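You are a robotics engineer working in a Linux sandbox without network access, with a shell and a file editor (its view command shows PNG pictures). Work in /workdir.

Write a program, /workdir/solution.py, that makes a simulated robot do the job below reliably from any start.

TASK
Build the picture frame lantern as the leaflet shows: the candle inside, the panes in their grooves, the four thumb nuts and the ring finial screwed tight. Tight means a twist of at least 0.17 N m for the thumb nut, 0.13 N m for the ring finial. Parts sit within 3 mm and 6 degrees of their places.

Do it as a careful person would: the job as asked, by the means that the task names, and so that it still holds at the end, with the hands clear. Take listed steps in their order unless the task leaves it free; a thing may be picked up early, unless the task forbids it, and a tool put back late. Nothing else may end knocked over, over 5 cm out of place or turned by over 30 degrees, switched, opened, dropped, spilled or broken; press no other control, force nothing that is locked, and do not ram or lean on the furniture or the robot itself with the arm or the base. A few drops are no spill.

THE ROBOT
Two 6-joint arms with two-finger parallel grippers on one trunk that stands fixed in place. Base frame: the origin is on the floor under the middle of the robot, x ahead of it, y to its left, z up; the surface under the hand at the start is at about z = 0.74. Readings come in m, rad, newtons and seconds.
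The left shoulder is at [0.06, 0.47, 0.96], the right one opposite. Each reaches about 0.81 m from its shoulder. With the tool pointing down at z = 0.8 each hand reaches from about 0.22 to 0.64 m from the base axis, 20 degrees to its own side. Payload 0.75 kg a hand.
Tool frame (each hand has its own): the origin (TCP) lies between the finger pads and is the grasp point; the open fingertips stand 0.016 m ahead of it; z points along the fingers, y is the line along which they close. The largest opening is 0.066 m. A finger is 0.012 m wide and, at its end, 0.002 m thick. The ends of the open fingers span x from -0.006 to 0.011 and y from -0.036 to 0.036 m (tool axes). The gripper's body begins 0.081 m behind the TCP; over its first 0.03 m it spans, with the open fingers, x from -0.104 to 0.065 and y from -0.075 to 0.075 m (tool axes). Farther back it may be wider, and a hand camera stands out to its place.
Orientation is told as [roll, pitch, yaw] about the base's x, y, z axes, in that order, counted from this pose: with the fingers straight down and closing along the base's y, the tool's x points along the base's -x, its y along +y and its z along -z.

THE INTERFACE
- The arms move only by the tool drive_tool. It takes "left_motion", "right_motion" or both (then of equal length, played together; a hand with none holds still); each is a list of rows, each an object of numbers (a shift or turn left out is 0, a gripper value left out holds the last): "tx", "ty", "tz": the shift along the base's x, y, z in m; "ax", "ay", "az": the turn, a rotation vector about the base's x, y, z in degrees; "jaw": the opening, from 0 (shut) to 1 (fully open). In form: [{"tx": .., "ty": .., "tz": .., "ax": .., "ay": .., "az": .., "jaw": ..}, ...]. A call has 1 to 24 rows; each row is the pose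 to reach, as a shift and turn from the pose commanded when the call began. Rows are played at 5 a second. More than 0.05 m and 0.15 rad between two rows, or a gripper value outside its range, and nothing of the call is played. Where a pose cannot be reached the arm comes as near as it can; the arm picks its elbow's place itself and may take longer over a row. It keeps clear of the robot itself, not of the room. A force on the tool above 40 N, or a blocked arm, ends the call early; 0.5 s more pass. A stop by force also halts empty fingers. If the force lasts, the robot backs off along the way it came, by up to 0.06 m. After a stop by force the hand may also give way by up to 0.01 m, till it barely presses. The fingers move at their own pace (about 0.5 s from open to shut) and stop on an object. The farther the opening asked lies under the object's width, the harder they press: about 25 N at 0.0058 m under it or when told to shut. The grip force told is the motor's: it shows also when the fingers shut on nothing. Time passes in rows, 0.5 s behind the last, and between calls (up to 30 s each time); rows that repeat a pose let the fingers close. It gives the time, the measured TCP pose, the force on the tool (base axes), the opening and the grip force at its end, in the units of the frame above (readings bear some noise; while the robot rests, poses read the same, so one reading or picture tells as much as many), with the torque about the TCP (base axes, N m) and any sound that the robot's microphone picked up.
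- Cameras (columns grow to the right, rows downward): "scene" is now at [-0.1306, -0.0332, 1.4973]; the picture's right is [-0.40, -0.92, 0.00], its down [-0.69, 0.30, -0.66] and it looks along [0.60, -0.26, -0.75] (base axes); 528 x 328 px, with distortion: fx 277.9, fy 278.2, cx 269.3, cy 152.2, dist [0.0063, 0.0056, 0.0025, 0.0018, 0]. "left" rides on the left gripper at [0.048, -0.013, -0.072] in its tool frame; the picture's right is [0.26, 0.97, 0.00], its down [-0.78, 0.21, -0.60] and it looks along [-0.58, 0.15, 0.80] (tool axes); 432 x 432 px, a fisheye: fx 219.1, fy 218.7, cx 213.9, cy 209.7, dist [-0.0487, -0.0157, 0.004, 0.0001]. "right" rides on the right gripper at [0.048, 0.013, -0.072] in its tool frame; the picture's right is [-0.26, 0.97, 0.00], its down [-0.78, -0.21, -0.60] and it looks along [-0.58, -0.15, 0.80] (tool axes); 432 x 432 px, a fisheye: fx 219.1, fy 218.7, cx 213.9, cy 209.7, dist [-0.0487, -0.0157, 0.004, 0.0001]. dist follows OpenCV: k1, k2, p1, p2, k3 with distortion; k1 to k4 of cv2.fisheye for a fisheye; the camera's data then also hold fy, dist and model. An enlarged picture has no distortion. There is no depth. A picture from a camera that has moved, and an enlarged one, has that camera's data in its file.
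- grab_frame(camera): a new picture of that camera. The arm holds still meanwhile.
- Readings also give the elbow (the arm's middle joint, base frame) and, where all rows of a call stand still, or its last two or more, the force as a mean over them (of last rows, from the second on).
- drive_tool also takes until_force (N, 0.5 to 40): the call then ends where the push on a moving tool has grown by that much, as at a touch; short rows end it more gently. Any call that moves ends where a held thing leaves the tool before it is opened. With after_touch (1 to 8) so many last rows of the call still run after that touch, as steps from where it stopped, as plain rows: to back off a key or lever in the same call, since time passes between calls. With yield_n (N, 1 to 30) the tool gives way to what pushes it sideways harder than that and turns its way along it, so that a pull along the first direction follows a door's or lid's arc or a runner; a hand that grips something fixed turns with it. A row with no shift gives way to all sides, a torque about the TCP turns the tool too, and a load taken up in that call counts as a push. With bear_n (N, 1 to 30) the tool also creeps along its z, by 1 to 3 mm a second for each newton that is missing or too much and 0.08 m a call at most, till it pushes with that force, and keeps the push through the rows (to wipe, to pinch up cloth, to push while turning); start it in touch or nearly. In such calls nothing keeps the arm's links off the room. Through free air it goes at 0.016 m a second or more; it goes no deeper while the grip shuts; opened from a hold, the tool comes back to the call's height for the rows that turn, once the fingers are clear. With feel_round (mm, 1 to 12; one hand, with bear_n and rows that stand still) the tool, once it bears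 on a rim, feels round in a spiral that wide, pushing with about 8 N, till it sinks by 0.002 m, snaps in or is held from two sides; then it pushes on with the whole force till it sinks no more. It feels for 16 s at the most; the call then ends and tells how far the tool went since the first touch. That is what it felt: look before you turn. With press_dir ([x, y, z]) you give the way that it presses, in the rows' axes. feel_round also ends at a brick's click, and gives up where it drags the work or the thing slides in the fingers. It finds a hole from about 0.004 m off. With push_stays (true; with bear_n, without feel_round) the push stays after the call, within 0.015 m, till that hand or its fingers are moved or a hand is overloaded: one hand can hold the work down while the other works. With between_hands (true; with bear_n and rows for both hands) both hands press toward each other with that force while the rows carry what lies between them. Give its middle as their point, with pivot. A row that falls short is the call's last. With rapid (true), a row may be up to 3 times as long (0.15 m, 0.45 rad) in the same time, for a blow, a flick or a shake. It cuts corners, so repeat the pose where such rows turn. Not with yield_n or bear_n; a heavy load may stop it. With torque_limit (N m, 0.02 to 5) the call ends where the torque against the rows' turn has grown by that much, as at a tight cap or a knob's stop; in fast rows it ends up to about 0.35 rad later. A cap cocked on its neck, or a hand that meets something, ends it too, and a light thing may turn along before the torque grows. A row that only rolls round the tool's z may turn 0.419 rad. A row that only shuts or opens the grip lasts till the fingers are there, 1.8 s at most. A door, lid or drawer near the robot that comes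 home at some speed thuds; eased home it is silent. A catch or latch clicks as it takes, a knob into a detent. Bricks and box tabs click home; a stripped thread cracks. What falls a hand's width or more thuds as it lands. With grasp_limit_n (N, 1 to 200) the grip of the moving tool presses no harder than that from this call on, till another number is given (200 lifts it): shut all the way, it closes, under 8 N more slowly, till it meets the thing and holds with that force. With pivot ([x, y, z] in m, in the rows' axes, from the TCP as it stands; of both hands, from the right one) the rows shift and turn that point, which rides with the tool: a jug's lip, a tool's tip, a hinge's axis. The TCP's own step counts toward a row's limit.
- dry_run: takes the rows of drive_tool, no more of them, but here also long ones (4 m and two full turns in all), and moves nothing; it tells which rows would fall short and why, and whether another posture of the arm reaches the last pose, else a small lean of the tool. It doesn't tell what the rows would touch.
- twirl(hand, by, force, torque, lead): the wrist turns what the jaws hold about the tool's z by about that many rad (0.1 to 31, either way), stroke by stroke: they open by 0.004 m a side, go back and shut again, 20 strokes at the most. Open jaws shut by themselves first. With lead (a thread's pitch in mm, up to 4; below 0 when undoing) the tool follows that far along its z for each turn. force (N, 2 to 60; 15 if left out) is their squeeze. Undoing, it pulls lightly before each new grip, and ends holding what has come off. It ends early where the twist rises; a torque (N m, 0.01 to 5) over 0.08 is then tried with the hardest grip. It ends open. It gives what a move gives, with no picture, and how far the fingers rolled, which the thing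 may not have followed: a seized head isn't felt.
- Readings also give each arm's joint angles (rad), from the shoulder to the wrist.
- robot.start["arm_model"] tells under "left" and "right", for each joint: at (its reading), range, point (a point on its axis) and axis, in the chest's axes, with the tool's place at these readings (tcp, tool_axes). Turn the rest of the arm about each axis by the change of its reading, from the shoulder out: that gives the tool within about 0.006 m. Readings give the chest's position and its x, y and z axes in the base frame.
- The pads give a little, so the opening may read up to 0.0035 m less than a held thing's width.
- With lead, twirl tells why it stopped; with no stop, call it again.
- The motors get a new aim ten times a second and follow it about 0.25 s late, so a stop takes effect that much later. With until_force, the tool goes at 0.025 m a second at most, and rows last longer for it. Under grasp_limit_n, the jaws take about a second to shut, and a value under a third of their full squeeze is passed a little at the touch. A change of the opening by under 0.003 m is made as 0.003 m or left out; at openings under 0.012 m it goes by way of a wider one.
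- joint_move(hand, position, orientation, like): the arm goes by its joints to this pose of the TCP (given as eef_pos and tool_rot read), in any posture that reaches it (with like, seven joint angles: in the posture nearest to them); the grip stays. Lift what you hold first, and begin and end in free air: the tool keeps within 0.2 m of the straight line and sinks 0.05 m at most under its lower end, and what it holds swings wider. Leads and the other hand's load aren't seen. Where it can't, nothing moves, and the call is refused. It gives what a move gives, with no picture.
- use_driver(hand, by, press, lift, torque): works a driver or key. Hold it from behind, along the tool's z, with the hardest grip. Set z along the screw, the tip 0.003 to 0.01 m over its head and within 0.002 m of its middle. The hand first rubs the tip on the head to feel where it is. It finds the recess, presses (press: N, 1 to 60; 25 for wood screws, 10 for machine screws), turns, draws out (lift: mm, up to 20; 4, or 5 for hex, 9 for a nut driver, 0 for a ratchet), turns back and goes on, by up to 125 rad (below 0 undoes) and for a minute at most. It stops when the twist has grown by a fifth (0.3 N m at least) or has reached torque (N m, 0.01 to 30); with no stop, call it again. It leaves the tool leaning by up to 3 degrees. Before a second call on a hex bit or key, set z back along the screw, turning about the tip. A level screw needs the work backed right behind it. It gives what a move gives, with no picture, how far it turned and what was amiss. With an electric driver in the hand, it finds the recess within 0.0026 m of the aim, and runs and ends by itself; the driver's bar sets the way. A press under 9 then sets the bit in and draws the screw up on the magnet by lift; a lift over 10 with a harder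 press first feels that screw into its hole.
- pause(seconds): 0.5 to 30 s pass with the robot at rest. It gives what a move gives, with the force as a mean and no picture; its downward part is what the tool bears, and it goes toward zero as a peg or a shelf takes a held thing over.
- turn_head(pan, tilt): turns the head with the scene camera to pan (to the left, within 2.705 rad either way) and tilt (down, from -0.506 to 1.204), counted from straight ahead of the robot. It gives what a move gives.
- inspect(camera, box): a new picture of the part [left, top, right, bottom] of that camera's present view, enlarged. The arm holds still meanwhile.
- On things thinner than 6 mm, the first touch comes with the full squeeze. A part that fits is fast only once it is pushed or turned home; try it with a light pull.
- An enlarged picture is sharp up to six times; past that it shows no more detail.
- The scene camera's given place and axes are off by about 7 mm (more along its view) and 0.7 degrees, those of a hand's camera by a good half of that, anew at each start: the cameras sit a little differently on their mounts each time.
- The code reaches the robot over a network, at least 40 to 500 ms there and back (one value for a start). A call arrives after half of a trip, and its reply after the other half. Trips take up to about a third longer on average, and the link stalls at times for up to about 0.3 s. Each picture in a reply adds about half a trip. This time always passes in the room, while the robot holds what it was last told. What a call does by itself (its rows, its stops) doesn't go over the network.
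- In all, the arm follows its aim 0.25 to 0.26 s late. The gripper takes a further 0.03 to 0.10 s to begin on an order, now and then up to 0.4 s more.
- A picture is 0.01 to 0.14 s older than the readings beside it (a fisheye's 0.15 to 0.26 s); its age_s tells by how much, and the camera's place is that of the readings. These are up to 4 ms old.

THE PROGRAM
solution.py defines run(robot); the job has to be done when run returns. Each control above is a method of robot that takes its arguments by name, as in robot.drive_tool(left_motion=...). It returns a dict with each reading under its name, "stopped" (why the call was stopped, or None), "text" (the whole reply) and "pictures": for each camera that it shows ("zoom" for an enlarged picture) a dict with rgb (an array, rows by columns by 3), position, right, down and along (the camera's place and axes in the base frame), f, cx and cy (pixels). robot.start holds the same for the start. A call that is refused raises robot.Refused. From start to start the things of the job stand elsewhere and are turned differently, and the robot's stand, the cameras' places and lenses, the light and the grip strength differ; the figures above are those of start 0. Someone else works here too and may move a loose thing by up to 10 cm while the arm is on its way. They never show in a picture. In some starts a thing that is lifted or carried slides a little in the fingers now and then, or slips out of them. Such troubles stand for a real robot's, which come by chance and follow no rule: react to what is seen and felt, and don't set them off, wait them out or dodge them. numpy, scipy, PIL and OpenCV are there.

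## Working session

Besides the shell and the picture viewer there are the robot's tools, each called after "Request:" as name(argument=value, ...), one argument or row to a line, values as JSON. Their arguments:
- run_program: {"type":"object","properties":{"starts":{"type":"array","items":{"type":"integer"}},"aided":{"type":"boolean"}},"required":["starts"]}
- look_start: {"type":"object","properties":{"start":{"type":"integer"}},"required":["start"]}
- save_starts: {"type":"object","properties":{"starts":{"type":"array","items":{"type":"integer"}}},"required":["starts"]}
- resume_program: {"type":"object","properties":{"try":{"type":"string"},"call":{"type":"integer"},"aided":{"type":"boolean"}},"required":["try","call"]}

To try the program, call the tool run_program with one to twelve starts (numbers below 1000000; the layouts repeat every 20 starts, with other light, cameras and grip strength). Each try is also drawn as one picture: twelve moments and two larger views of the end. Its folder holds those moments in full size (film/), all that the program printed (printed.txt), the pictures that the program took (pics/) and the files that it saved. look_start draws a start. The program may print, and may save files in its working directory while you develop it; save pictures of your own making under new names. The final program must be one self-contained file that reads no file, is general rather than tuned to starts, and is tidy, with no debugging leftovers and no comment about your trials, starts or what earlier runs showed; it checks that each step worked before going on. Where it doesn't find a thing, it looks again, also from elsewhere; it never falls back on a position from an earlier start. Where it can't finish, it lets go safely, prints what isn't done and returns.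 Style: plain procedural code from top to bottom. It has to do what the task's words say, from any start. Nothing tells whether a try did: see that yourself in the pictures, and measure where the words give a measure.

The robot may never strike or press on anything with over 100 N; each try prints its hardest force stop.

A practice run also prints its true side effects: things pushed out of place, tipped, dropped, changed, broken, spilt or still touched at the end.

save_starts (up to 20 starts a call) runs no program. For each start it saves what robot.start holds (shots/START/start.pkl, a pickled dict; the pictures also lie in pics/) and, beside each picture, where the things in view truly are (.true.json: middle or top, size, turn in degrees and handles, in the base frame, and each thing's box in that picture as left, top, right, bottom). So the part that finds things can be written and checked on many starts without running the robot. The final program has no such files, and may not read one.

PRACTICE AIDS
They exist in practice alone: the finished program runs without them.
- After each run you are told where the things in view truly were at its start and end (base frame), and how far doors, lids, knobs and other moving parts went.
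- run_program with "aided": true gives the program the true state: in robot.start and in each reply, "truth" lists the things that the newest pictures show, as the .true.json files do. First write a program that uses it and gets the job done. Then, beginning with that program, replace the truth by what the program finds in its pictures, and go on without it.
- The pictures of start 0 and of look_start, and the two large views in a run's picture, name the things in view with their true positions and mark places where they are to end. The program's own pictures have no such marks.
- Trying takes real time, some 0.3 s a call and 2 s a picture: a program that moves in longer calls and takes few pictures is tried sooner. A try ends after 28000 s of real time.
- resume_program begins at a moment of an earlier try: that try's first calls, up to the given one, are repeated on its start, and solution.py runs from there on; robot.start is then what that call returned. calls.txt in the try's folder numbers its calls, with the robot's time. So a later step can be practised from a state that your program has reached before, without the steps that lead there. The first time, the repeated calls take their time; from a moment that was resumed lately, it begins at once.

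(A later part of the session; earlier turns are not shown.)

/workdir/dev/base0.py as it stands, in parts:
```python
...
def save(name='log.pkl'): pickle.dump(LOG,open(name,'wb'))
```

Request:
run_program(
  starts=[93,94,95,96,97,98,99,100],
)

```text
start 93: the program ran to its end; ended at 1906 s after 1221 calls; force stops 0; side effects: none; picture: runs/052_start93/film.png
truly, at the start (base frame, m): candle cup middle [0.353, 0.108, 0.759], turned -90.0 degrees; beaded ring middle [0.383, 0.008, 0.761], turned -90.0 degrees; unlit candle middle [0.353, 0.188, 0.776], turned -90.0 degrees; grooved post middle [0.368, -0.297, 0.804], turned -90.0 degrees; framed pane middle [0.488, -0.316, 0.8], turned 0.0 degrees; grooved post middle [0.368, -0.357, 0.804], turned -90.0 degrees; framed pane middle [0.488, -0.371, 0.8], turned 0.0 degrees; grooved post middle [0.368, -0.417, 0.804], turned -90.0 degrees; framed pane middle [0.488, -0.426, 0.8], turned 0.0 degrees; grooved post middle [0.368, -0.477, 0.804], turned -90.0 degrees; framed pane middle [0.488, -0.481, 0.8], turned 0.0 degrees; lantern crown plate middle [0.478, 0.158, 0.762], turned -90.0 degrees; lantern roof middle [0.498, 0.008, 0.781], turned -90.0 degrees; round hood middle [0.288, 0.008, 0.752], turned -90.0 degrees; thumb nut middle [0.283, -0.297, 0.754], turned -90.0 degrees; thumb nut middle [0.283, -0.357, 0.754], turned -90.0 degrees
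truly, at the end (base frame, m): candle cup middle [0.435, -0.167, 0.771], turned -93.0 degrees; beaded ring middle [0.435, -0.167, 0.769], turned -105.0 degrees; unlit candle middle [0.435, -0.167, 0.792], turned -93.0 degrees; grooved post middle [0.488, -0.121, 0.816], turned -93.0 degrees; framed pane middle [0.485, -0.171, 0.818], turned 86.0 degrees; grooved post middle [0.482, -0.221, 0.816], turned -94.0 degrees; framed pane middle [0.439, -0.118, 0.818], turned -4.0 degrees; grooved post middle [0.389, -0.114, 0.816], turned -93.0 degrees; framed pane middle [0.432, -0.217, 0.818], turned -3.0 degrees; grooved post middle [0.382, -0.214, 0.816], turned -95.0 degrees; framed pane middle [0.386, -0.164, 0.818], turned -94.0 degrees; lantern crown plate middle [0.436, -0.167, 0.878], turned 176.0 degrees; lantern roof middle [0.436, -0.167, 0.91], turned -95.0 degrees; round hood middle [0.436, -0.167, 0.93], turned -86.0 degrees; thumb nut middle [0.488, -0.121, 0.89], turned 95.0 degrees; thumb nut middle [0.482, -0.221, 0.89], turned 88.0 degrees
Trying again: the crown plate is not in the hand
Trying again: the crown plate is not seated
Trying again: the crown plate is not seated
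The lantern is built.

start 94: the program ran to its end; ended at 1801 s after 1173 calls; force stops 0; side effects: none; picture: runs/052_start94/film.png
truly, at the start (base frame, m): candle cup middle [0.353, 0.108, 0.759], turned -90.0 degrees; beaded ring middle [0.383, 0.008, 0.761], turned -90.0 degrees; unlit candle middle [0.353, 0.188, 0.776], turned -90.0 degrees; grooved post middle [0.368, -0.297, 0.804], turned -90.0 degrees; framed pane middle [0.488, -0.316, 0.8], turned 0.0 degrees; grooved post middle [0.368, -0.357, 0.804], turned -90.0 degrees; framed pane middle [0.488, -0.371, 0.8], turned 0.0 degrees; grooved post middle [0.368, -0.417, 0.804], turned -90.0 degrees; framed pane middle [0.488, -0.426, 0.8], turned 0.0 degrees; grooved post middle [0.368, -0.477, 0.804], turned -90.0 degrees; framed pane middle [0.488, -0.481, 0.8], turned 0.0 degrees; lantern crown plate middle [0.478, 0.158, 0.762], turned -90.0 degrees; lantern roof middle [0.498, 0.008, 0.781], turned -90.0 degrees; round hood middle [0.288, 0.008, 0.752], turned -90.0 degrees; thumb nut middle [0.283, -0.297, 0.754], turned -90.0 degrees; thumb nut middle [0.283, -0.357, 0.754], turned -90.0 degrees
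truly, at the end (base frame, m): candle cup middle [0.426, -0.168, 0.771], turned -96.0 degrees; beaded ring middle [0.427, -0.167, 0.769], turned -129.0 degrees; unlit candle middle [0.426, -0.168, 0.792], turned -95.0 degrees; grooved post middle [0.481, -0.123, 0.816], turned -95.0 degrees; framed pane middle [0.476, -0.172, 0.818], turned 85.0 degrees; grooved post middle [0.472, -0.222, 0.816], turned -95.0 degrees; framed pane middle [0.431, -0.118, 0.818], turned -5.0 degrees; grooved post middle [0.381, -0.113, 0.816], turned -94.0 degrees; framed pane middle [0.422, -0.217, 0.818], turned -5.0 degrees; grooved post middle [0.373, -0.213, 0.816], turned -94.0 degrees; framed pane middle [0.378, -0.164, 0.818], turned 85.0 degrees; lantern crown plate middle [0.426, -0.167, 0.878], turned -95.0 degrees; lantern roof middle [0.426, -0.167, 0.91], turned -96.0 degrees; round hood middle [0.427, -0.167, 0.93], turned -104.0 degrees; thumb nut middle [0.481, -0.122, 0.89], turned 91.0 degrees; thumb nut middle [0.472, -0.222, 0.89], turned 84.0 degrees
Trying again: the crown plate is not in the hand
Trying again: the right arm was stopped on its way
The lantern is built.

start 95: the program ran to its end; ended at 1687 s after 1077 calls; force stops 0; side effects: none; picture: runs/052_start95/film.png
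truly, at the start (base frame, m): candle cup middle [0.353, 0.108, 0.759], turned -90.0 degrees; beaded ring middle [0.383, 0.008, 0.761], turned -90.0 degrees; unlit candle middle [0.353, 0.188, 0.776], turned -90.0 degrees; grooved post middle [0.368, -0.297, 0.804], turned -90.0 degrees; framed pane middle [0.488, -0.316, 0.8], turned 0.0 degrees; grooved post middle [0.368, -0.357, 0.804], turned -90.0 degrees; framed pane middle [0.488, -0.371, 0.8], turned 0.0 degrees; grooved post middle [0.368, -0.417, 0.804], turned -90.0 degrees; framed pane middle [0.488, -0.426, 0.8], turned 0.0 degrees; grooved post middle [0.368, -0.477, 0.804], turned -90.0 degrees; framed pane middle [0.488, -0.481, 0.8], turned 0.0 degrees; lantern crown plate middle [0.478, 0.158, 0.762], turned -90.0 degrees; lantern roof middle [0.498, 0.008, 0.781], turned -90.0 degrees; round hood middle [0.288, 0.008, 0.752], turned -90.0 degrees; thumb nut middle [0.283, -0.297, 0.754], turned -90.0 degrees; thumb nut middle [0.283, -0.357, 0.754], turned -90.0 degrees
truly, at the end (base frame, m): candle cup middle [0.44, -0.16, 0.771], turned -94.0 degrees; beaded ring middle [0.44, -0.158, 0.769], turned -104.0 degrees; unlit candle middle [0.44, -0.159, 0.792], turned -93.0 degrees; grooved post middle [0.493, -0.113, 0.816], turned -94.0 degrees; framed pane middle [0.49, -0.163, 0.818], turned 86.0 degrees; framed pane middle [0.443, -0.11, 0.818], turned -4.0 degrees; grooved post middle [0.393, -0.107, 0.816], turned -93.0 degrees; framed pane middle [0.437, -0.209, 0.818], turned -4.0 degrees; grooved post middle [0.387, -0.206, 0.816], turned -94.0 degrees; framed pane middle [0.39, -0.156, 0.818], turned 87.0 degrees; lantern crown plate middle [0.44, -0.16, 0.878], turned -93.0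 degrees; lantern roof middle [0.44, -0.16, 0.91], turned -95.0 degrees; round hood middle [0.44, -0.159, 0.93], turned -95.0 degrees; thumb nut middle [0.493, -0.113, 0.89], turned 105.0 degrees; thumb nut middle [0.487, -0.213, 0.89], turned 88.0 degrees; thumb nut middle [0.393, -0.107, 0.89], turned 105.0 degrees
Trying again: the thumb nut is not where it was
The lantern is built.

start 96: the program ran to its end; ended at 2011 s after 1106 calls; force stops 0; side effects: none; picture: runs/052_start96/film.png
truly, at the start (base frame, m): candle cup middle [0.353, 0.108, 0.759], turned -90.0 degrees; beaded ring middle [0.383, 0.008, 0.761], turned -90.0 degrees; unlit candle middle [0.353, 0.188, 0.776], turned -90.0 degrees; grooved post middle [0.368, -0.297, 0.804], turned -90.0 degrees; framed pane middle [0.488, -0.316, 0.8], turned 0.0 degrees; grooved post middle [0.368, -0.357, 0.804], turned -90.0 degrees; framed pane middle [0.488, -0.371, 0.8], turned 0.0 degrees; grooved post middle [0.368, -0.417, 0.804], turned -90.0 degrees; framed pane middle [0.488, -0.426, 0.8], turned 0.0 degrees; grooved post middle [0.368, -0.477, 0.804], turned -90.0 degrees; framed pane middle [0.488, -0.481, 0.8], turned 0.0 degrees; lantern crown plate middle [0.478, 0.158, 0.762], turned -90.0 degrees; lantern roof middle [0.498, 0.008, 0.781], turned -90.0 degrees; round hood middle [0.288, 0.008, 0.752], turned -90.0 degrees; thumb nut middle [0.283, -0.297, 0.754], turned -90.0 degrees; thumb nut middle [0.283, -0.357, 0.754], turned -90.0 degrees
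truly, at the end (base frame, m): candle cup middle [0.424, -0.171, 0.771], turned -92.0 degrees; beaded ring middle [0.423, -0.171, 0.769], turned -103.0 degrees; unlit candle middle [0.424, -0.171, 0.792], turned -83.0 degrees; grooved post middle [0.475, -0.122, 0.816], turned -91.0 degrees; framed pane middle [0.473, -0.172, 0.818], turned -92.0 degrees; grooved post middle [0.472, -0.222, 0.816], turned -92.0 degrees; grooved post middle [0.375, -0.119, 0.816], turned -92.0 degrees; framed pane middle [0.423, -0.221, 0.818], turned -2.0 degrees; grooved post middle [0.372, -0.22, 0.816], turned -92.0 degrees; framed pane middle [0.373, -0.169, 0.818], turned -92.0 degrees; lantern crown plate middle [0.424, -0.171, 0.878], turned -92.0 degrees; lantern roof middle [0.424, -0.171, 0.91], turned -93.0 degrees; round hood middle [0.424, -0.171, 0.93], turned -97.0 degrees; thumb nut middle [0.475, -0.123, 0.89], turned 94.0 degrees; thumb nut middle [0.472, -0.222, 0.89], turned 90.0 degrees; thumb nut middle [0.375, -0.12, 0.89], turned 102.0 degrees
The lantern is built.

start 97: the program ran to its end; ended at 1845 s after 1157 calls; force stops 0; side effects: none; picture: runs/052_start97/film.png
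truly, at the start (base frame, m): candle cup middle [0.353, 0.108, 0.759], turned -90.0 degrees; beaded ring middle [0.383, 0.008, 0.761], turned -90.0 degrees; unlit candle middle [0.353, 0.188, 0.776], turned -90.0 degrees; grooved post middle [0.368, -0.297, 0.804], turned -90.0 degrees; framed pane middle [0.488, -0.316, 0.8], turned 0.0 degrees; grooved post middle [0.368, -0.357, 0.804], turned -90.0 degrees; framed pane middle [0.488, -0.371, 0.8], turned 0.0 degrees; grooved post middle [0.368, -0.417, 0.804], turned -90.0 degrees; framed pane middle [0.488, -0.426, 0.8], turned 0.0 degrees; grooved post middle [0.368, -0.477, 0.804], turned -90.0 degrees; framed pane middle [0.488, -0.481, 0.8], turned 0.0 degrees; lantern crown plate middle [0.478, 0.158, 0.762], turned -90.0 degrees; lantern roof middle [0.498, 0.008, 0.781], turned -90.0 degrees; round hood middle [0.288, 0.008, 0.752], turned -90.0 degrees; thumb nut middle [0.283, -0.297, 0.754], turned -90.0 degrees; thumb nut middle [0.283, -0.357, 0.754], turned -90.0 degrees
truly, at the end (base frame, m): candle cup middle [0.426, -0.173, 0.771], turned -92.0 degrees; beaded ring middle [0.426, -0.173, 0.769], turned -149.0 degrees; unlit candle middle [0.426, -0.174, 0.792], turned -92.0 degrees; grooved post middle [0.478, -0.126, 0.816], turned -93.0 degrees; framed pane middle [0.476, -0.176, 0.818], turned 88.0 degrees; grooved post middle [0.474, -0.226, 0.816], turned -92.0 degrees; grooved post middle [0.378, -0.122, 0.816], turned -93.0 degrees; framed pane middle [0.424, -0.224, 0.818], turned -3.0 degrees; grooved post middle [0.374, -0.221, 0.816], turned -93.0 degrees; framed pane middle [0.376, -0.172, 0.818], turned -92.0 degrees; lantern crown plate middle [0.426, -0.173, 0.878],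 turned -92.0 degrees; lantern roof middle [0.426, -0.173, 0.91], turned 87.0 degrees; round hood middle [0.426, -0.173, 0.93], turned -93.0 degrees; thumb nut middle [0.478, -0.126, 0.89], turned 95.0 degrees; thumb nut middle [0.474, -0.226, 0.89], turned 87.0 degrees; thumb nut middle [0.378, -0.122, 0.89], turned 103.0 degrees
Trying again: the candle cup is not where it was
The lantern is built.

start 98: the program ran to its end; ended at 1673 s after 1097 calls; force stops 0; side effects: none; picture: runs/052_start98/film.png
truly, at the start (base frame, m): candle cup middle [0.353, 0.108, 0.759], turned -90.0 degrees; beaded ring middle [0.383, 0.008, 0.761], turned -90.0 degrees; unlit candle middle [0.353, 0.188, 0.776], turned -90.0 degrees; grooved post middle [0.368, -0.297, 0.804], turned -90.0 degrees; framed pane middle [0.488, -0.316, 0.8], turned 0.0 degrees; grooved post middle [0.368, -0.357, 0.804], turned -90.0 degrees; framed pane middle [0.488, -0.371, 0.8], turned 0.0 degrees; grooved post middle [0.368, -0.417, 0.804], turned -90.0 degrees; framed pane middle [0.488, -0.426, 0.8], turned 0.0 degrees; grooved post middle [0.368, -0.477, 0.804], turned -90.0 degrees; framed pane middle [0.488, -0.481, 0.8], turned 0.0 degrees; lantern crown plate middle [0.478, 0.158, 0.762], turned -90.0 degrees; lantern roof middle [0.498, 0.008, 0.781], turned -90.0 degrees; round hood middle [0.288, 0.008, 0.752], turned -90.0 degrees; thumb nut middle [0.283, -0.297, 0.754], turned -90.0 degrees; thumb nut middle [0.283, -0.357, 0.754], turned -90.0 degrees
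truly, at the end (base frame, m): candle cup middle [0.434, -0.166, 0.771], turned -93.0 degrees; beaded ring middle [0.434, -0.165, 0.769], turned -104.0 degrees; unlit candle middle [0.434, -0.166, 0.792], turned -92.0 degrees; grooved post middle [0.487, -0.119, 0.816], turned -93.0 degrees; framed pane middle [0.484, -0.169, 0.818], turned -93.0 degrees; grooved post middle [0.482, -0.218, 0.816], turned -93.0 degrees; framed pane middle [0.437, -0.116, 0.818], turned -3.0 degrees; grooved post middle [0.387, -0.113, 0.816], turned -93.0 degrees; framed pane middle [0.432, -0.215, 0.818], turned -3.0 degrees; grooved post middle [0.381, -0.213, 0.816], turned -93.0 degrees; framed pane middle [0.384, -0.164, 0.818], turned -93.0 degrees; lantern crown plate middle [0.435, -0.166, 0.878], turned -93.0 degrees; lantern roof middle [0.435, -0.166, 0.91], turned -94.0 degrees; round hood middle [0.435, -0.165, 0.93], turned 88.0 degrees; thumb nut middle [0.487, -0.119, 0.89], turned 94.0 degrees; thumb nut middle [0.481, -0.218, 0.89], turned 89.0 degrees
Trying again: the hood is not where it was
The lantern is built.

start 99: the program ran to its end; ended at 1601 s after 1050 calls; force stops 0; side effects: none; picture: runs/052_start99/film.png
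truly, at the start (base frame, m): candle cup middle [0.353, 0.108, 0.759], turned -90.0 degrees; beaded ring middle [0.383, 0.008, 0.761], turned -90.0 degrees; unlit candle middle [0.353, 0.188, 0.776], turned -90.0 degrees; grooved post middle [0.368, -0.297, 0.804], turned -90.0 degrees; framed pane middle [0.488, -0.316, 0.8], turned 0.0 degrees; grooved post middle [0.368, -0.357, 0.804], turned -90.0 degrees; framed pane middle [0.488, -0.371, 0.8], turned 0.0 degrees; grooved post middle [0.368, -0.417, 0.804], turned -90.0 degrees; framed pane middle [0.488, -0.426, 0.8], turned 0.0 degrees; grooved post middle [0.368, -0.477, 0.804], turned -90.0 degrees; framed pane middle [0.488, -0.481, 0.8], turned 0.0 degrees; lantern crown plate middle [0.478, 0.158, 0.762], turned -90.0 degrees; lantern roof middle [0.498, 0.008, 0.781], turned -90.0 degrees; round hood middle [0.288, 0.008, 0.752], turned -90.0 degrees; thumb nut middle [0.283, -0.297, 0.754], turned -90.0 degrees; thumb nut middle [0.283, -0.357, 0.754], turned -90.0 degrees
truly, at the end (base frame, m): candle cup middle [0.436, -0.166, 0.771], turned -99.0 degrees; beaded ring middle [0.436, -0.166, 0.769], turned -107.0 degrees; unlit candle middle [0.436, -0.166, 0.792], turned -96.0 degrees; framed pane middle [0.486, -0.171, 0.818], turned 84.0 degrees; grooved post middle [0.481, -0.221, 0.816], turned -96.0 degrees; grooved post middle [0.392, -0.111, 0.816], turned -95.0 degrees; framed pane middle [0.431, -0.215, 0.818], turned -6.0 degrees; grooved post middle [0.382, -0.211, 0.816], turned -96.0 degrees; framed pane middle [0.387, -0.161, 0.818], turned 84.0 degrees; lantern crown plate middle [0.436, -0.166, 0.878], turned -96.0 degrees; lantern roof middle [0.436, -0.166, 0.91], turned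 -98.0 degrees; round hood middle [0.437, -0.166, 0.93], turned -99.0 degrees; thumb nut middle [0.491, -0.122, 0.89], turned 91.0 degrees; thumb nut middle [0.481, -0.221, 0.89], turned 84.0 degrees; thumb nut middle [0.392, -0.111, 0.89], turned 101.0 degrees; thumb nut middle [0.381, -0.211, 0.89], turned 94.0 degrees
The lantern is built.

start 100: the program ran to its end; ended at 1628 s after 1127 calls; force stops 0; side effects: none; picture: runs/052_start100/film.png
truly, at the start (base frame, m): candle cup middle [0.353, 0.108, 0.759], turned -90.0 degrees; beaded ring middle [0.383, 0.008, 0.761], turned -90.0 degrees; unlit candle middle [0.353, 0.188, 0.776], turned -90.0 degrees; grooved post middle [0.368, -0.297, 0.804], turned -90.0 degrees; framed pane middle [0.488, -0.316, 0.8], turned 0.0 degrees; grooved post middle [0.368, -0.357, 0.804], turned -90.0 degrees; framed pane middle [0.488, -0.371, 0.8], turned 0.0 degrees; grooved post middle [0.368, -0.417, 0.804], turned -90.0 degrees; framed pane middle [0.488, -0.426, 0.8], turned 0.0 degrees; grooved post middle [0.368, -0.477, 0.804], turned -90.0 degrees; framed pane middle [0.488, -0.481, 0.8], turned 0.0 degrees; lantern crown plate middle [0.478, 0.158, 0.762], turned -90.0 degrees; lantern roof middle [0.498, 0.008, 0.781], turned -90.0 degrees; round hood middle [0.288, 0.008, 0.752], turned -90.0 degrees; thumb nut middle [0.283, -0.297, 0.754], turned -90.0 degrees; thumb nut middle [0.283, -0.357, 0.754], turned -90.0 degrees
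truly, at the end (base frame, m): candle cup middle [0.439, -0.17, 0.771], turned -94.0 degrees; beaded ring middle [0.439, -0.17, 0.769], turned -106.0 degrees; unlit candle middle [0.44, -0.17, 0.792], turned -95.0 degrees; grooved post middle [0.492, -0.125, 0.816], turned -94.0 degrees; framed pane middle [0.488, -0.175, 0.818], turned 85.0 degrees; grooved post middle [0.484, -0.225, 0.816], turned -95.0 degrees; framed pane middle [0.442, -0.122, 0.818], turned -5.0 degrees; grooved post middle [0.393, -0.117, 0.816], turned -96.0 degrees; framed pane middle [0.435, -0.22, 0.818], turned -5.0 degrees; grooved post middle [0.385, -0.216, 0.816], turned -95.0 degrees; framed pane middle [0.389, -0.167, 0.818], turned -95.0 degrees; lantern crown plate middle [0.439, -0.17, 0.878], turned -95.0 degrees; lantern roof middle [0.439, -0.171, 0.91], turned -96.0 degrees; round hood middle [0.439, -0.17, 0.93], turned -96.0 degrees; thumb nut middle [0.493, -0.125, 0.89], turned 96.0 degrees; thumb nut middle [0.484, -0.225, 0.89], turned 89.0 degrees
Trying again: the thumb nut is not where it was
The lantern is built.
```

```bash
cd /workdir; for d in runs/052_*; do echo "== $d"; grep "TWIST" $d/log.txt | sed 's/  */ /g' | cut -c1-110 | tail -30 | awk '{print}' | tail -12; done 2>/dev/null | head -120
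```

```text
== runs/052_start100
[606 872s] TWIST 0.04 [0.11 0.19 0.19 0.2 0.24] 4 [0.02 0.11 0.11 0.2 0.24]
[615 880s] TWIST 0.04 [0.19 0.2 0.2 0.22 0.24] 4 [0.24 0.1 0.16 0.2 0.22]
[685 994s] TWIST 0.04 [0.03 0.04 0.04 0.04 0.05] 0 [0. 0.04 0.04 0. 0.02]
[704 1018s] TWIST 0.04 [0.05 0.1 0.14 0.17 0.21] 4 [0.21 0.14 0.1 0.02 0.17]
[713 1029s] TWIST 0.04 [0.14 0.17 0.19 0.21 0.22] 4 [0.17 0.11 0.14 0.19 0.22]
[793 1159s] TWIST 0.04 [0.07 0.11 0.14 0.2 0.23] 4 [0.2 0.23 0.11 0.14 0.07]
[801 1168s] TWIST 0.04 [0.14 0.14 0.2 0.2 0.23] 4 [0.07 0.08 0.09 0.2 0.14]
[925 1357s] TWIST 0.03 [0.06 0.07 0.19 0.23 0.27] 2 [0.05 0.05 0.19 0.23 0.27]
[1061 1538s] TWIST 0.03 [0.04 0.04 0.05 0.05 0.05] 0 [ 0.05 0.02 0.02 -0.01 0.03]
[1079 1562s] TWIST 0.03 [0.05 0.05 0.05 0.06 0.06] 0 [0.03 0.03 0.01 0.04 0.03]
[1099 1590s] TWIST 0.03 [0.06 0.06 0.06 0.06 0.08] 0 [0.02 0.06 0.04 0.03 0.02]
[1110 1603s] TWIST 0.03 [0.08 0.08 0.11 0.19 0.21] 1 [0.02 0.11 0.08 0.19 0.21]
== runs/052_start93
[785 1203s] TWIST 0.05 [0.04 0.08 0.09 0.25 0.26] 1 [-0.01 0.09 0.08 0.26 0.25]
[875 1354s] TWIST 0.05 [0.03 0.04 0.04 0.26 0.27] 1 [0.01 0.03 0.04 0.27 0.26]
[953 1490s] TWIST 0.04 [0.04 0.05 0.05 0.25 0.3 ] 1 [0.03 0.01 0. 0.25 0.3 ]
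[1031 1626s] TWIST 0.04 [0.01 0.01 0.04 0.29 0.32] 1 [0. 0.01 0. 0.29 0.32]
[1174 1838s] TWIST 0.03 [0.05 0.05 0.07 0.08 0.08] 0 [0.01 0.05 0.03 0.03 0.05]
[1192 1864s] TWIST 0.03 [0.05 0.06 0.07 0.08 0.08] 0 [0.01 0.06 0.05 0.01 0.04]
[1202 1877s] TWIST 0.03 [0.08 0.08 0.11 0.18 0.2 ] 1 [0.02 0.02 0.11 0.18 0.2 ]
== runs/052_start94
[648 984s] TWIST 0.04 [0.05 0.06 0.06 0.26 0.26] 1 [0.05 0. 0.06 0.26 0.26]
[725 1115s] TWIST 0.04 [0.04 0.04 0.05 0.24 0.25] 1 [-0.01 0.04 0.05 0.25 0.24]
[799 1240s] TWIST 0.03 [0.07 0.08 0.08 0.26 0.29] 1 [0.03 0.08 0.04 0.26 0.29]
[877 1373s] TWIST 0.04 [0.06 0.06 0.21 0.24 0.28] 2 [0.01 0.06 0.21 0.24 0.28]
[1124 1733s] TWIST 0.04 [0.05 0.05 0.05 0.06 0.08] 0 [0.06 0.02 0. 0.02 0.05]
[1143 1760s] TWIST 0.04 [0.06 0.06 0.07 0.07 0.08] 0 [0.04 0.03 0.05 0.02 0.05]
[1155 1775s] TWIST 0.04 [0.08 0.16 0.17 0.2 0.22] 3 [0.06 0.2 0.16 0.17 0.22]
== runs/052_start95
[657 1020s] TWIST 0.04 [0.02 0.05 0.05 0.23 0.26] 1 [0. 0.02 0.05 0.26 0.23]
[730 1146s] TWIST 0.03 [0.04 0.06 0.07 0.28 0.3 ] 1 [0.01 0.03 0.02 0.28 0.3 ]
[803 1274s] TWIST 0.03 [0.04 0.05 0.07 0.28 0.32] 1 [0.04 0.02 0.07 0.28 0.32]
[874 1396s] TWIST 0.03 [0.01 0.03 0.03 0.26 0.32] 1 [0. 0.01 0. 0.26 0.32]
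[1013 1596s] TWIST 0.03 [0.03 0.03 0.03 0.04 0.05] 0 [0. 0.03 0.03 0.01 0.05]
[1031 1621s] TWIST 0.03 [0.04 0.04 0.04 0.05 0.06] 0 [0.06 0.04 0.01 0.02 0. ]
[1049 1646s] TWIST 0.03 [0.04 0.05 0.05 0.06 0.08] 0 [0. 0.05 0. 0.01 0.01]
[1059 1659s] TWIST 0.03 [0.06 0.06 0.08 0.2 0.21] 1 [ 0.03 -0.01 0.06 0.2 0.21]
== runs/052_start96
[599 1089s] TWIST 0.03 [0. 0.12 0.15 0.15 0.15] 3 [0. 0.15 0.15 0.15 0.12]
[608 1100s] TWIST 0.03 [0.15 0.15 0.15 0.17 0.23] 4 [0.12 0.17 0.14 0.15 0.23]
[614 1108s] TWIST 0.03 [0.15 0.15 0.17 0.23 0.24] 1 [0.17 0.14 0.15 0.23 0.24]
[700 1273s] TWIST 0.03 [0.04 0.05 0.07 0.23 0.27] 1 [0.07 0.02 0. 0.27 0.23]
[774 1421s] TWIST 0.03 [0.04 0.04 0.09 0.24 0.24] 1 [0.02 0.01 0.09 0.24 0.24]
[881 1616s] TWIST 0.03 [0.02 0.04 0.05 0.05 0.31] 0 [0.04 0.05 0.02 0.01 0.31]
[1058 1929s] TWIST 0.03 [0.04 0.05 0.05 0.05 0.08] 0 [0.08 0.01 0.04 0.05 0.02]
[1076 1959s] TWIST 0.03 [0.05 0.06 0.06 0.08 0.08] 0 [0.03 0.05 0.04 0.04 0. ]
[1089 1980s] TWIST 0.03 [0.08 0.17 0.17 0.18 0.2 ] 3 [0.07 0.17 0.17 0.18 0.2 ]
== runs/052_start97
[644 1012s] TWIST 0.02 [0.04 0.07 0.08 0.27 0.33] 1 [ 0.07 -0.01 0.08 0.27 0.33]
[720 1145s] TWIST 0.03 [0.04 0.05 0.06 0.27 0.32] 1 [0.01 0.05 0. 0.27 0.32]
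[801 1287s] TWIST 0.02 [0.06 0.08 0.09 0.28 0.34] 1 [0.03 0.09 0.05 0.28 0.34]
[878 1421s] TWIST 0.03 [0.02 0.02 0.03 0.03 0.04] 0 [ 0.03 -0.01 0. -0.01 0.01]
[894 1445s] TWIST 0.03 [0.05 0.06 0.07 0.24 0.31] 1 [0.03 0.07 0.05 0.24 0.31]
[1110 1777s] TWIST 0.04 [0.04 0.04 0.04 0.05 0.05] 0 [ 0.04 0.04 0.02 -0.02 0.04]
[1128 1802s] TWIST 0.03 [0.05 0.05 0.05 0.06 0.07] 0 [0.04 0.03 0.02 0.03 0.06]
[1139 1817s] TWIST 0.03 [0.06 0.07 0.16 0.22 0.22] 2 [0.02 0.06 0.22 0.16 0.22]
== runs/052_start98
[605 898s] TWIST 0.03 [0. 0.08 0.12 0.14 0.2 ] 2 [0. 0.14 0.12 0.2 0.08]
[616 910s] TWIST 0.03 [0.14 0.16 0.18 0.2 0.27] 4 [0.08 0.18 0.12 0.16 0.27]
[693 1040s] TWIST 0.03 [0.05 0.06 0.06 0.06 0.3 ] 0 [0.06 0.04 0.06 0.05 0.3 ]
[769 1168s] TWIST 0.04 [0.03 0.06 0.06 0.27 0.29] 1 [0.03 0.02 0.01 0.27 0.29]
[843 1294s] TWIST 0.04 [0.04 0.05 0.08 0.27 0.27] 1 [0. 0.02 0. 0.27 0.27]
[1049 1607s] TWIST 0.04 [0.03 0.03 0.03 0.05 0.08] 0 [0.03 0.05 0. 0.03 0.02]
[1067 1632s] TWIST 0.04 [0.03 0.04 0.05 0.05 0.08] 0 [0.05 0.03 0.03 0.03 0. ]
[1080 1648s] TWIST 0.04 [0.13 0.14 0.17 0.19 0.19] 3 [0.13 0.14 0.17 0.19 0.19]
== runs/052_start99
[601 912s] TWIST 0.04 [0.04 0.04 0.04 0.04 0.07] 0 [ 0.04 0.01 0.04 -0.01 0.03]
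[619 936s] TWIST 0.05 [0.07 0.09 0.18 0.21 0.23] 4 [0.21 0.23 0.05 0.09 0.18]
[696 1065s] TWIST 0.04 [0.1 0.13 0.15 0.21 0.26] 4 [0.26 0.21 0.13 0.1 0.15]
[769 1189s] TWIST 0.04 [0.06 0.06 0.19 0.26 0.26] 2 [0.01 0.03 0.19 0.26 0.26]
[851 1323s] TWIST 0.04 [0.06 0.07 0.07 0.24 0.24] 1 [0.02 0.03 0.04 0.24 0.24]
[985 1510s] TWIST 0.04 [0.04 0.05 0.06 0.06 0.06] 0 [0.03 0.04 0.02 0.05 0.04]
[1003 1535s] TWIST 0.04 [0.05 0.06 0.06 0.06 0.06] 0 [0.05 0.05 0.03 0.04 0.06]
[1022 1562s] TWIST 0.04 [0.06 0.06 0.06 0.06 0.06] 0 [-0.02 0.01 0.03 0.03 0.02]
[1033 1575s] TWIST 0.04 [0.07 0.11 0.15 0.18 0.19] 2 [0.07 0.11 0.15 0.18 0.19]
```

```bash
cd /workdir; ls runs/052_start93/film; python3 -c "
from PIL import Image
im=Image.open('runs/052_start93/film.png'); print(im.size)"
```

```text
00_0s.png
01_74s.png
02_118s.png
03_191s.png
04_295s.png
05_467s.png
06_642s.png
07_883s.png
08_1096s.png
09_1352s.png
10_1585s.png
11_1906s.png
(1280, 1000)
```

```bash
cd /workdir; for s in 93 94; do echo == $s; grep -n "TROUBLE\|HUNT\|CONFIRM\|crown\|REPLY\|dip\|lower" runs/052_start$s/log.txt | sed 's/  */ /g; s/np.float64//g' | cut -c1-215 | awk '/crown/{f=1} f' | head -48; done
```

```text
== 93
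5:[18 14s] found crown plate 0.84 [479.95 160.09 765.81] 0.43
97:[127 256s] dip [ 1.52 0.8 -1.03 2.59 -5.02 5.98] [-2.9 -3.2 14.2]
98:[128 258s] dip [-0.03 0.3 -6.18 -2.82 -1.84 1.49] [-1.2 -1.4 5.3]
120:[155 291s] dip [ 0.29 -0. -6.32 2.78 2.36 2.57] [0.5 0.9 2. ]
121:[156 293s] lower -3.0 [ 0.32 0.24 0.04 1.88 -2.03 -1. ] [-1.2 -1.8 7.5]
152:[212 377s] dip [-1.09 0.67 -6.59 -0.57 -1.34 1.8 ] [ 1.2 -0.1 1.9]
153:[213 379s] lower -3.0 [-0.61 0.66 -0.17 1.96 -3.59 3.63] [ 0.5 -0.3 8.6]
176:[241 414s] dip [-0.35 0.08 -5.88 -4.23 -2.89 4.46] [1.6 1.4 0.6]
177:[242 417s] lower 92.12 [ 0.54 0.57 94.01 -0.82 -5.17 6.87] [1. 1.4 1.9]
178:[243 419s] lower 59.01 [ 0.59 0.64 60.35 -0.4 -1.63 -5.33] [ 0.3 -0.1 2.4]
179:[244 421s] lower 25.35 [ 0.51 0.68 26.44 0.25 -2.03 3.58] [0.7 1.5 0.9]
180:[245 423s] lower 10.0 [ 0.82 0.66 12.37 -0.6 -2.31 6.62] [-0.2 0.6 2.6]
181:[246 424s] lower -3.0 [ 0.68 0.75 -0.04 0.04 -0.97 7.33] [-0.3 0.5 7.6]
202:[272 456s] dip [-0. 0.24 -4.42 -2.95 -0.25 6.33] [1.3 0. 1.5]
203:[273 458s] lower 93.58 [ 0.91 0.55 94.88 -2.43 -1.47 0.06] [0.8 1. 1.3]
204:[274 461s] lower 59.88 [ 0.73 0.3 61.4 -2.59 -0.92 4.56] [1.2 0. 1. ]
205:[275 463s] lower 26.4 [ 0.55 0.26 27.32 -3.76 1.49 1.37] [0.9 0.4 2.3]
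206:[276 465s] lower 10.0 [ 0.28 0.13 10.26 -2.99 0.7 2.51] [1.6 1.5 1.3]
207:[277 466s] lower -3.0 [ 0.73 0.22 0.36 -2.42 -0.86 0.71] [-0.2 0.3 7.7]
228:[303 499s] dip [ 0.23 -0.29 -6.16 -0.71 0.79 -0.15] [0.7 0. 1.3]
229:[304 501s] lower 91.84 [ 0.07 -0.23 91.09 -1.77 -0.28 -0.36] [0.2 0.2 0.6]
230:[305 504s] lower 56.09 [ 0.16 0.29 56.68 -1.52 1.05 7.16] [1.6 0.2 2.6]
231:[306 506s] lower 21.68 [-0.08 0.41 22.02 -0.78 1.74 2.42] [0.6 0. 1.9]
232:[307 508s] lower 10.0 [-0.07 -0.34 9.11 -0.45 -0.23 1.8 ] [0.7 0. 1.1]
233:[308 509s] lower -3.0 [-0.01 0.36 -0.02 -0.25 1.31 0.96] [-0.8 -1.9 7.5]
255:[335 545s] dip [ 0.37 0.14 -7.4 0.74 0.13 1.98] [-0.1 0.8 1.8]
256:[336 547s] lower 90.6 [ 0.66 0.2 89.92 -1.76 -4.31 4. ] [1.8 0.1 2.4]
257:[337 549s] lower 54.92 [ 0.68 0.66 53.78 2.25 1.6 -3.56] [0.3 0.9 1. ]
258:[338 551s] lower 18.78 [ 0.51 0.48 18.62 1.78 -2.78 -3.38] [0.6 0.3 1.5]
259:[339 553s] lower 10.0 [ 0.42 0.83 9.9 4.4 -1.26 4.21] [ 0.3 -0.4 1.1]
260:[340 555s] lower -3.0 [ 1.34 0.71 0.94 2.77 -4.7 4.42] [-1. -1.5 15.2]
279:[365 584s] dip [ 0.58 -0.19 -5.56 -3.2 -1.54 -5.72] [1.6 0.5 1.7]
280:[366 586s] lower 69.44 [ 1.35 -0.04 73.4 -2.36 -4.28 3.86] [0.2 0.8 1. ]
281:[367 588s] lower 38.4 [ 0.9 -0.2 40.68 -3.1 -3.03 0.88] [-0.4 0.8 1.3]
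282:[368 590s] lower 10.0 [ 1.24 -0.11 13.45 -3.21 -2.16 3.43] [0.9 0.3 1.5]
283:[369 592s] lower -3.0 [ 1.05 0.6 -0.01 2.32 -5.87 2.75] [1.3 0.9 2.7]
302:[395 623s] dip [-0.21 -0.43 -6.73 -6.8 1.51 0.77] [7.1 5. 1.2]
303:[396 625s] lower 68.27 [-0.05 0.71 70.75 -0.64 -0.15 -1.16] [ 1. -0.1 1.8]
304:[397 628s] lower 35.75 [-0.27 1.01 37.79 1.44 -0.36 -1.38] [0.2 1.3 1. ]
305:[398 630s] lower 10.0 [-0.05 0.15 12.26 1.84 -0.91 2.52] [0.3 1.3 1.4]
306:[399 631s] lower -3.0 [ 0.18 0.17 0.06 0.59 0.49 -5.35] [0.5 0.8 6.8]
328:[427 666s] dip [ 0.1 0.55 -7.01 0.31 3.08 0.09] [0.9 0.3 1.5]
329:[428 668s] lower 67.99 [ 0.42 0.88 68.17 1.58 0.39 -1.67] [1.1 0.1 0.5]
330:[429 670s] lower 33.17 [-0.57 0.56 32.78 2.39 -0.3 0.78] [0.4 0.7 1.1]
331:[430 672s] lower 10.0 [-1.18 -0.49 8.51 -1.06 2.29 -2.42] [ 0.9 -0.4 0.9]
332:[431 674s] lower -3.0 [-0.86 0.19 0.13 0.59 -0.43 -0.2 ] [-0.5 -0.1 7.4]
352:[457 706s] dip [ 1.54 0.82 -6.49 0.88 -3.25 -2.37] [1.1 0.2 1.3]
353:[458 708s] lower 68.51 [ 0.3 1.27 68.63 -1.16 1.1 5.45] [-0.1 0.5 1.4]
== 94
5:[18 13s] found crown plate 0.82 [490.12 148.99 756.88] 89.64
98:[130 257s] dip [ 0.72 0.23 -6.06 0.82 -1.26 -1.93] [-1.2 -0.8 7.8]
120:[156 288s] dip [ 1.02 0.73 -5.98 1.91 -1.63 1.72] [0.6 1.4 1.2]
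121:[157 290s] lower -3.0 [ 1.39 1.2 0.73 3.07 -4.5 2.13] [ 0. -1. 7.2]
152:[212 369s] dip [-0.73 -1.02 -6.21 0.14 -0.13 0.02] [-0.2 -0.1 1. ]
153:[213 371s] lower -3.0 [-0.33 -0.62 -0.15 2.28 -3.9 -1.82] [0. 0.2 8.2]
175:[240 403s] dip [-0.52 -0.45 -7.99 -1.52 0.82 0.73] [2.5 1.8 1.6]
176:[241 405s] lower 90.01 [-0.49 -0.27 88.13 -2.86 1.41 -0.82] [-2.2 -2.5 0. ]
177:[242 407s] lower 53.13 [-0.19 0.25 53.17 -1.88 -0.25 -4.62] [0. 0.2 1.4]
178:[243 410s] lower 18.17 [-0.02 0.35 18.87 2.99 -3.88 -4.58] [0. 1.7 2.5]
179:[244 411s] lower 10.0 [ 0.05 -0.21 9.95 -0.1 -2.45 -2.38] [0. 1.3 1.5]
180:[245 413s] lower -3.0 [-0.22 -0.02 0.21 -0.25 1.26 -1.26] [0.8 2.3 9.8]
201:[271 444s] dip [-0.05 0.06 -5.61 -3.81 -2.46 0.13] [ 1.2 -0.2 0.8]
202:[272 446s] lower 92.39 [ 0.43 -0.01 94.25 -3.33 -4.14 -2.54] [0.9 0.5 0.9]
203:[273 449s] lower 59.25 [ 0.58 0.53 60.57 -3. -1.58 -4.04] [0.1 0.3 1.7]
204:[274 451s] lower 25.57 [-0. 0.68 25.4 0.08 3.59 -3.93] [0.5 1.9 1.9]
205:[275 452s] lower 10.0 [ 0.26 0.3 11.71 -0.73 3.29 -3.92] [0.8 0.2 1.5]
206:[276 454s] lower -3.0 [ 0.32 0.08 0.14 -1.35 4.3 -4.87] [-1.8 -0.9 6.8]
226:[301 483s] dip [-0.06 0.46 -5.17 -0.48 -1.74 1.23] [1. 0. 1.]
227:[302 486s] lower 92.83 [ 0.02 0.27 92.75 -2.93 2.95 -0.64] [0.6 0.1 2.2]
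228:[303 488s] lower 57.75 [-0.27 -0.35 58.62 -3.06 2.17 -3.18] [0.2 1.9 0.6]
229:[304 490s] lower 23.62 [-0.3 -0.51 23.51 -3.72 4.48 -6.31] [-0.9 0.5 1.5]
230:[305 492s] lower 10.0 [-0.66 -0.03 10.31 1.29 0.25 2.92] [ 0.7 -0.5 1.9]
231:[306 493s] lower -3.0 [ 0.09 0.19 0.12 1.88 -4.75 3.47] [ 1. -0.6 8.8]
251:[331 524s] dip [ 1.05 0.51 -5.16 0.17 -1.46 0.53] [ 0.6 -0.4 1.6]
252:[332 526s] lower 92.84 [ 0.33 0.38 93.86 -1.33 2.91 -1.2 ] [-0.1 -0.7 1.9]
253:[333 529s] lower 58.86 [ 0.38 0.35 60.36 -1.68 1.3 -3.65] [ 0.5 -1.2 1. ]
254:[334 531s] lower 25.36 [ 0.35 0.41 26.01 1.07 2.66 6.42] [-0.1 -1.2 2.5]
255:[335 532s] lower 10.0 [ 0.95 0.43 10.95 0.68 -0.82 6.58] [ 0.9 -0.8 2.1]
256:[336 534s] lower -3.0 [ 0.91 0.6 -0.14 -0.74 0.04 4.24] [-0.5 -1.9 9. ]
276:[362 563s] dip [-0.46 0.78 -3.48 1.65 -0.15 -3.15] [ 0.8 -0.2 1.6]
277:[363 565s] lower 71.52 [-0.86 0.47 73.43 1.77 -2.14 4.31] [1. 0.9 0.6]
278:[364 568s] lower 38.43 [ 0.15 1.02 40.37 6.68 -5.96 2.26] [1.2 1.2 0.8]
279:[365 570s] lower 10.0 [ 0.84 0.13 11.81 5.4 -6.51 -1.96] [-0.1 -0.5 1.7]
280:[366 571s] lower -3.0 [-0.21 -0.07 0.4 4.06 -6.33 4.12] [0.9 0.9 6.7]
302:[394 606s] dip [-0.31 -0.66 -7.05 1.25 0.06 1.84] [5.3 5.1 0.1]
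303:[395 608s] lower 67.95 [-0.86 0.22 66.45 -1.74 1.53 0.35] [0.7 0.7 1.9]
304:[396 610s] lower 31.45 [-0.26 -0.72 31.5 -0.91 0.13 -1.24] [0.9 1.1 2.3]
305:[397 612s] lower 10.0 [-0.8 -0.03 10.11 6.23 -0.25 -3.12] [1.3 1.5 1.2]
306:[398 613s] lower -3.0 [ 0.53 0.98 0.59 6.95 -5.11 4.02] [0.4 0.2 8. ]
326:[423 642s] dip [ 0.07 0.29 -6.81 4.34 -4.23 0.12] [0.4 1.2 0.9]
327:[424 644s] lower 68.19 [ 0.41 0.93 69.35 2.59 -4.85 -2.68] [ 0.3 -0.6 1.6]
328:[425 647s] lower 34.35 [ 0.03 0.59 34.38 3.16 -4.72 -3.47] [0.7 1.6 1. ]
329:[426 648s] lower 10.0 [ 0.28 0.52 10.31 3.14 -5.43 -3.39] [0.3 0.1 2. ]
330:[427 650s] lower -3.0 [ 0.08 1.35 -0. 6.07 -2.7 -3.19] [-1. -0.5 8. ]
350:[453 681s] dip [ 0.31 -0.44 -5.64 -1.32 2.63 -2.74] [-0.1 0.5 0.2]
351:[454 683s] lower 69.36 [ 0.57 0.29 69.37 -4.22 -3.35 3.23] [0.7 0.8 1.7]
352:[455 685s] lower 34.37 [ 0.06 -0.42 34.66 -5.48 0.57 1.64] [0. 1.1 1.4]
```

```bash
cd /workdir; cat > dev/ends.py <<'EOF'
import sys,glob
from PIL import Image,ImageDraw
ds=sorted(sum([glob.glob(f'/workdir/runs/{a}*') for a in sys.argv[1:]],[]),key=lambda d:int(d.split('start')[-1]))
W=Image.new('RGB',(4*400,((len(ds)+3)//4)*330),'white')
for i,d in enumerate(ds):
    im=Image.open(d+'/film.png').convert('RGB'); w,h=im.size
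    if i==0: im.save('/tmp/film0.png')
    c=im.crop((0,h-460,w//2,h)).resize((400,int(460*400/(w//2))))
    W.paste(c,(i%4*400,i//4*330+20)); ImageDraw.Draw(W).text((i%4*400+4,i//4*330+4),d.split('/')[-1],fill='black')
W.save('/tmp/ends.png')
EOF
python3 dev/ends.py 052
```

```text
(no output)
```

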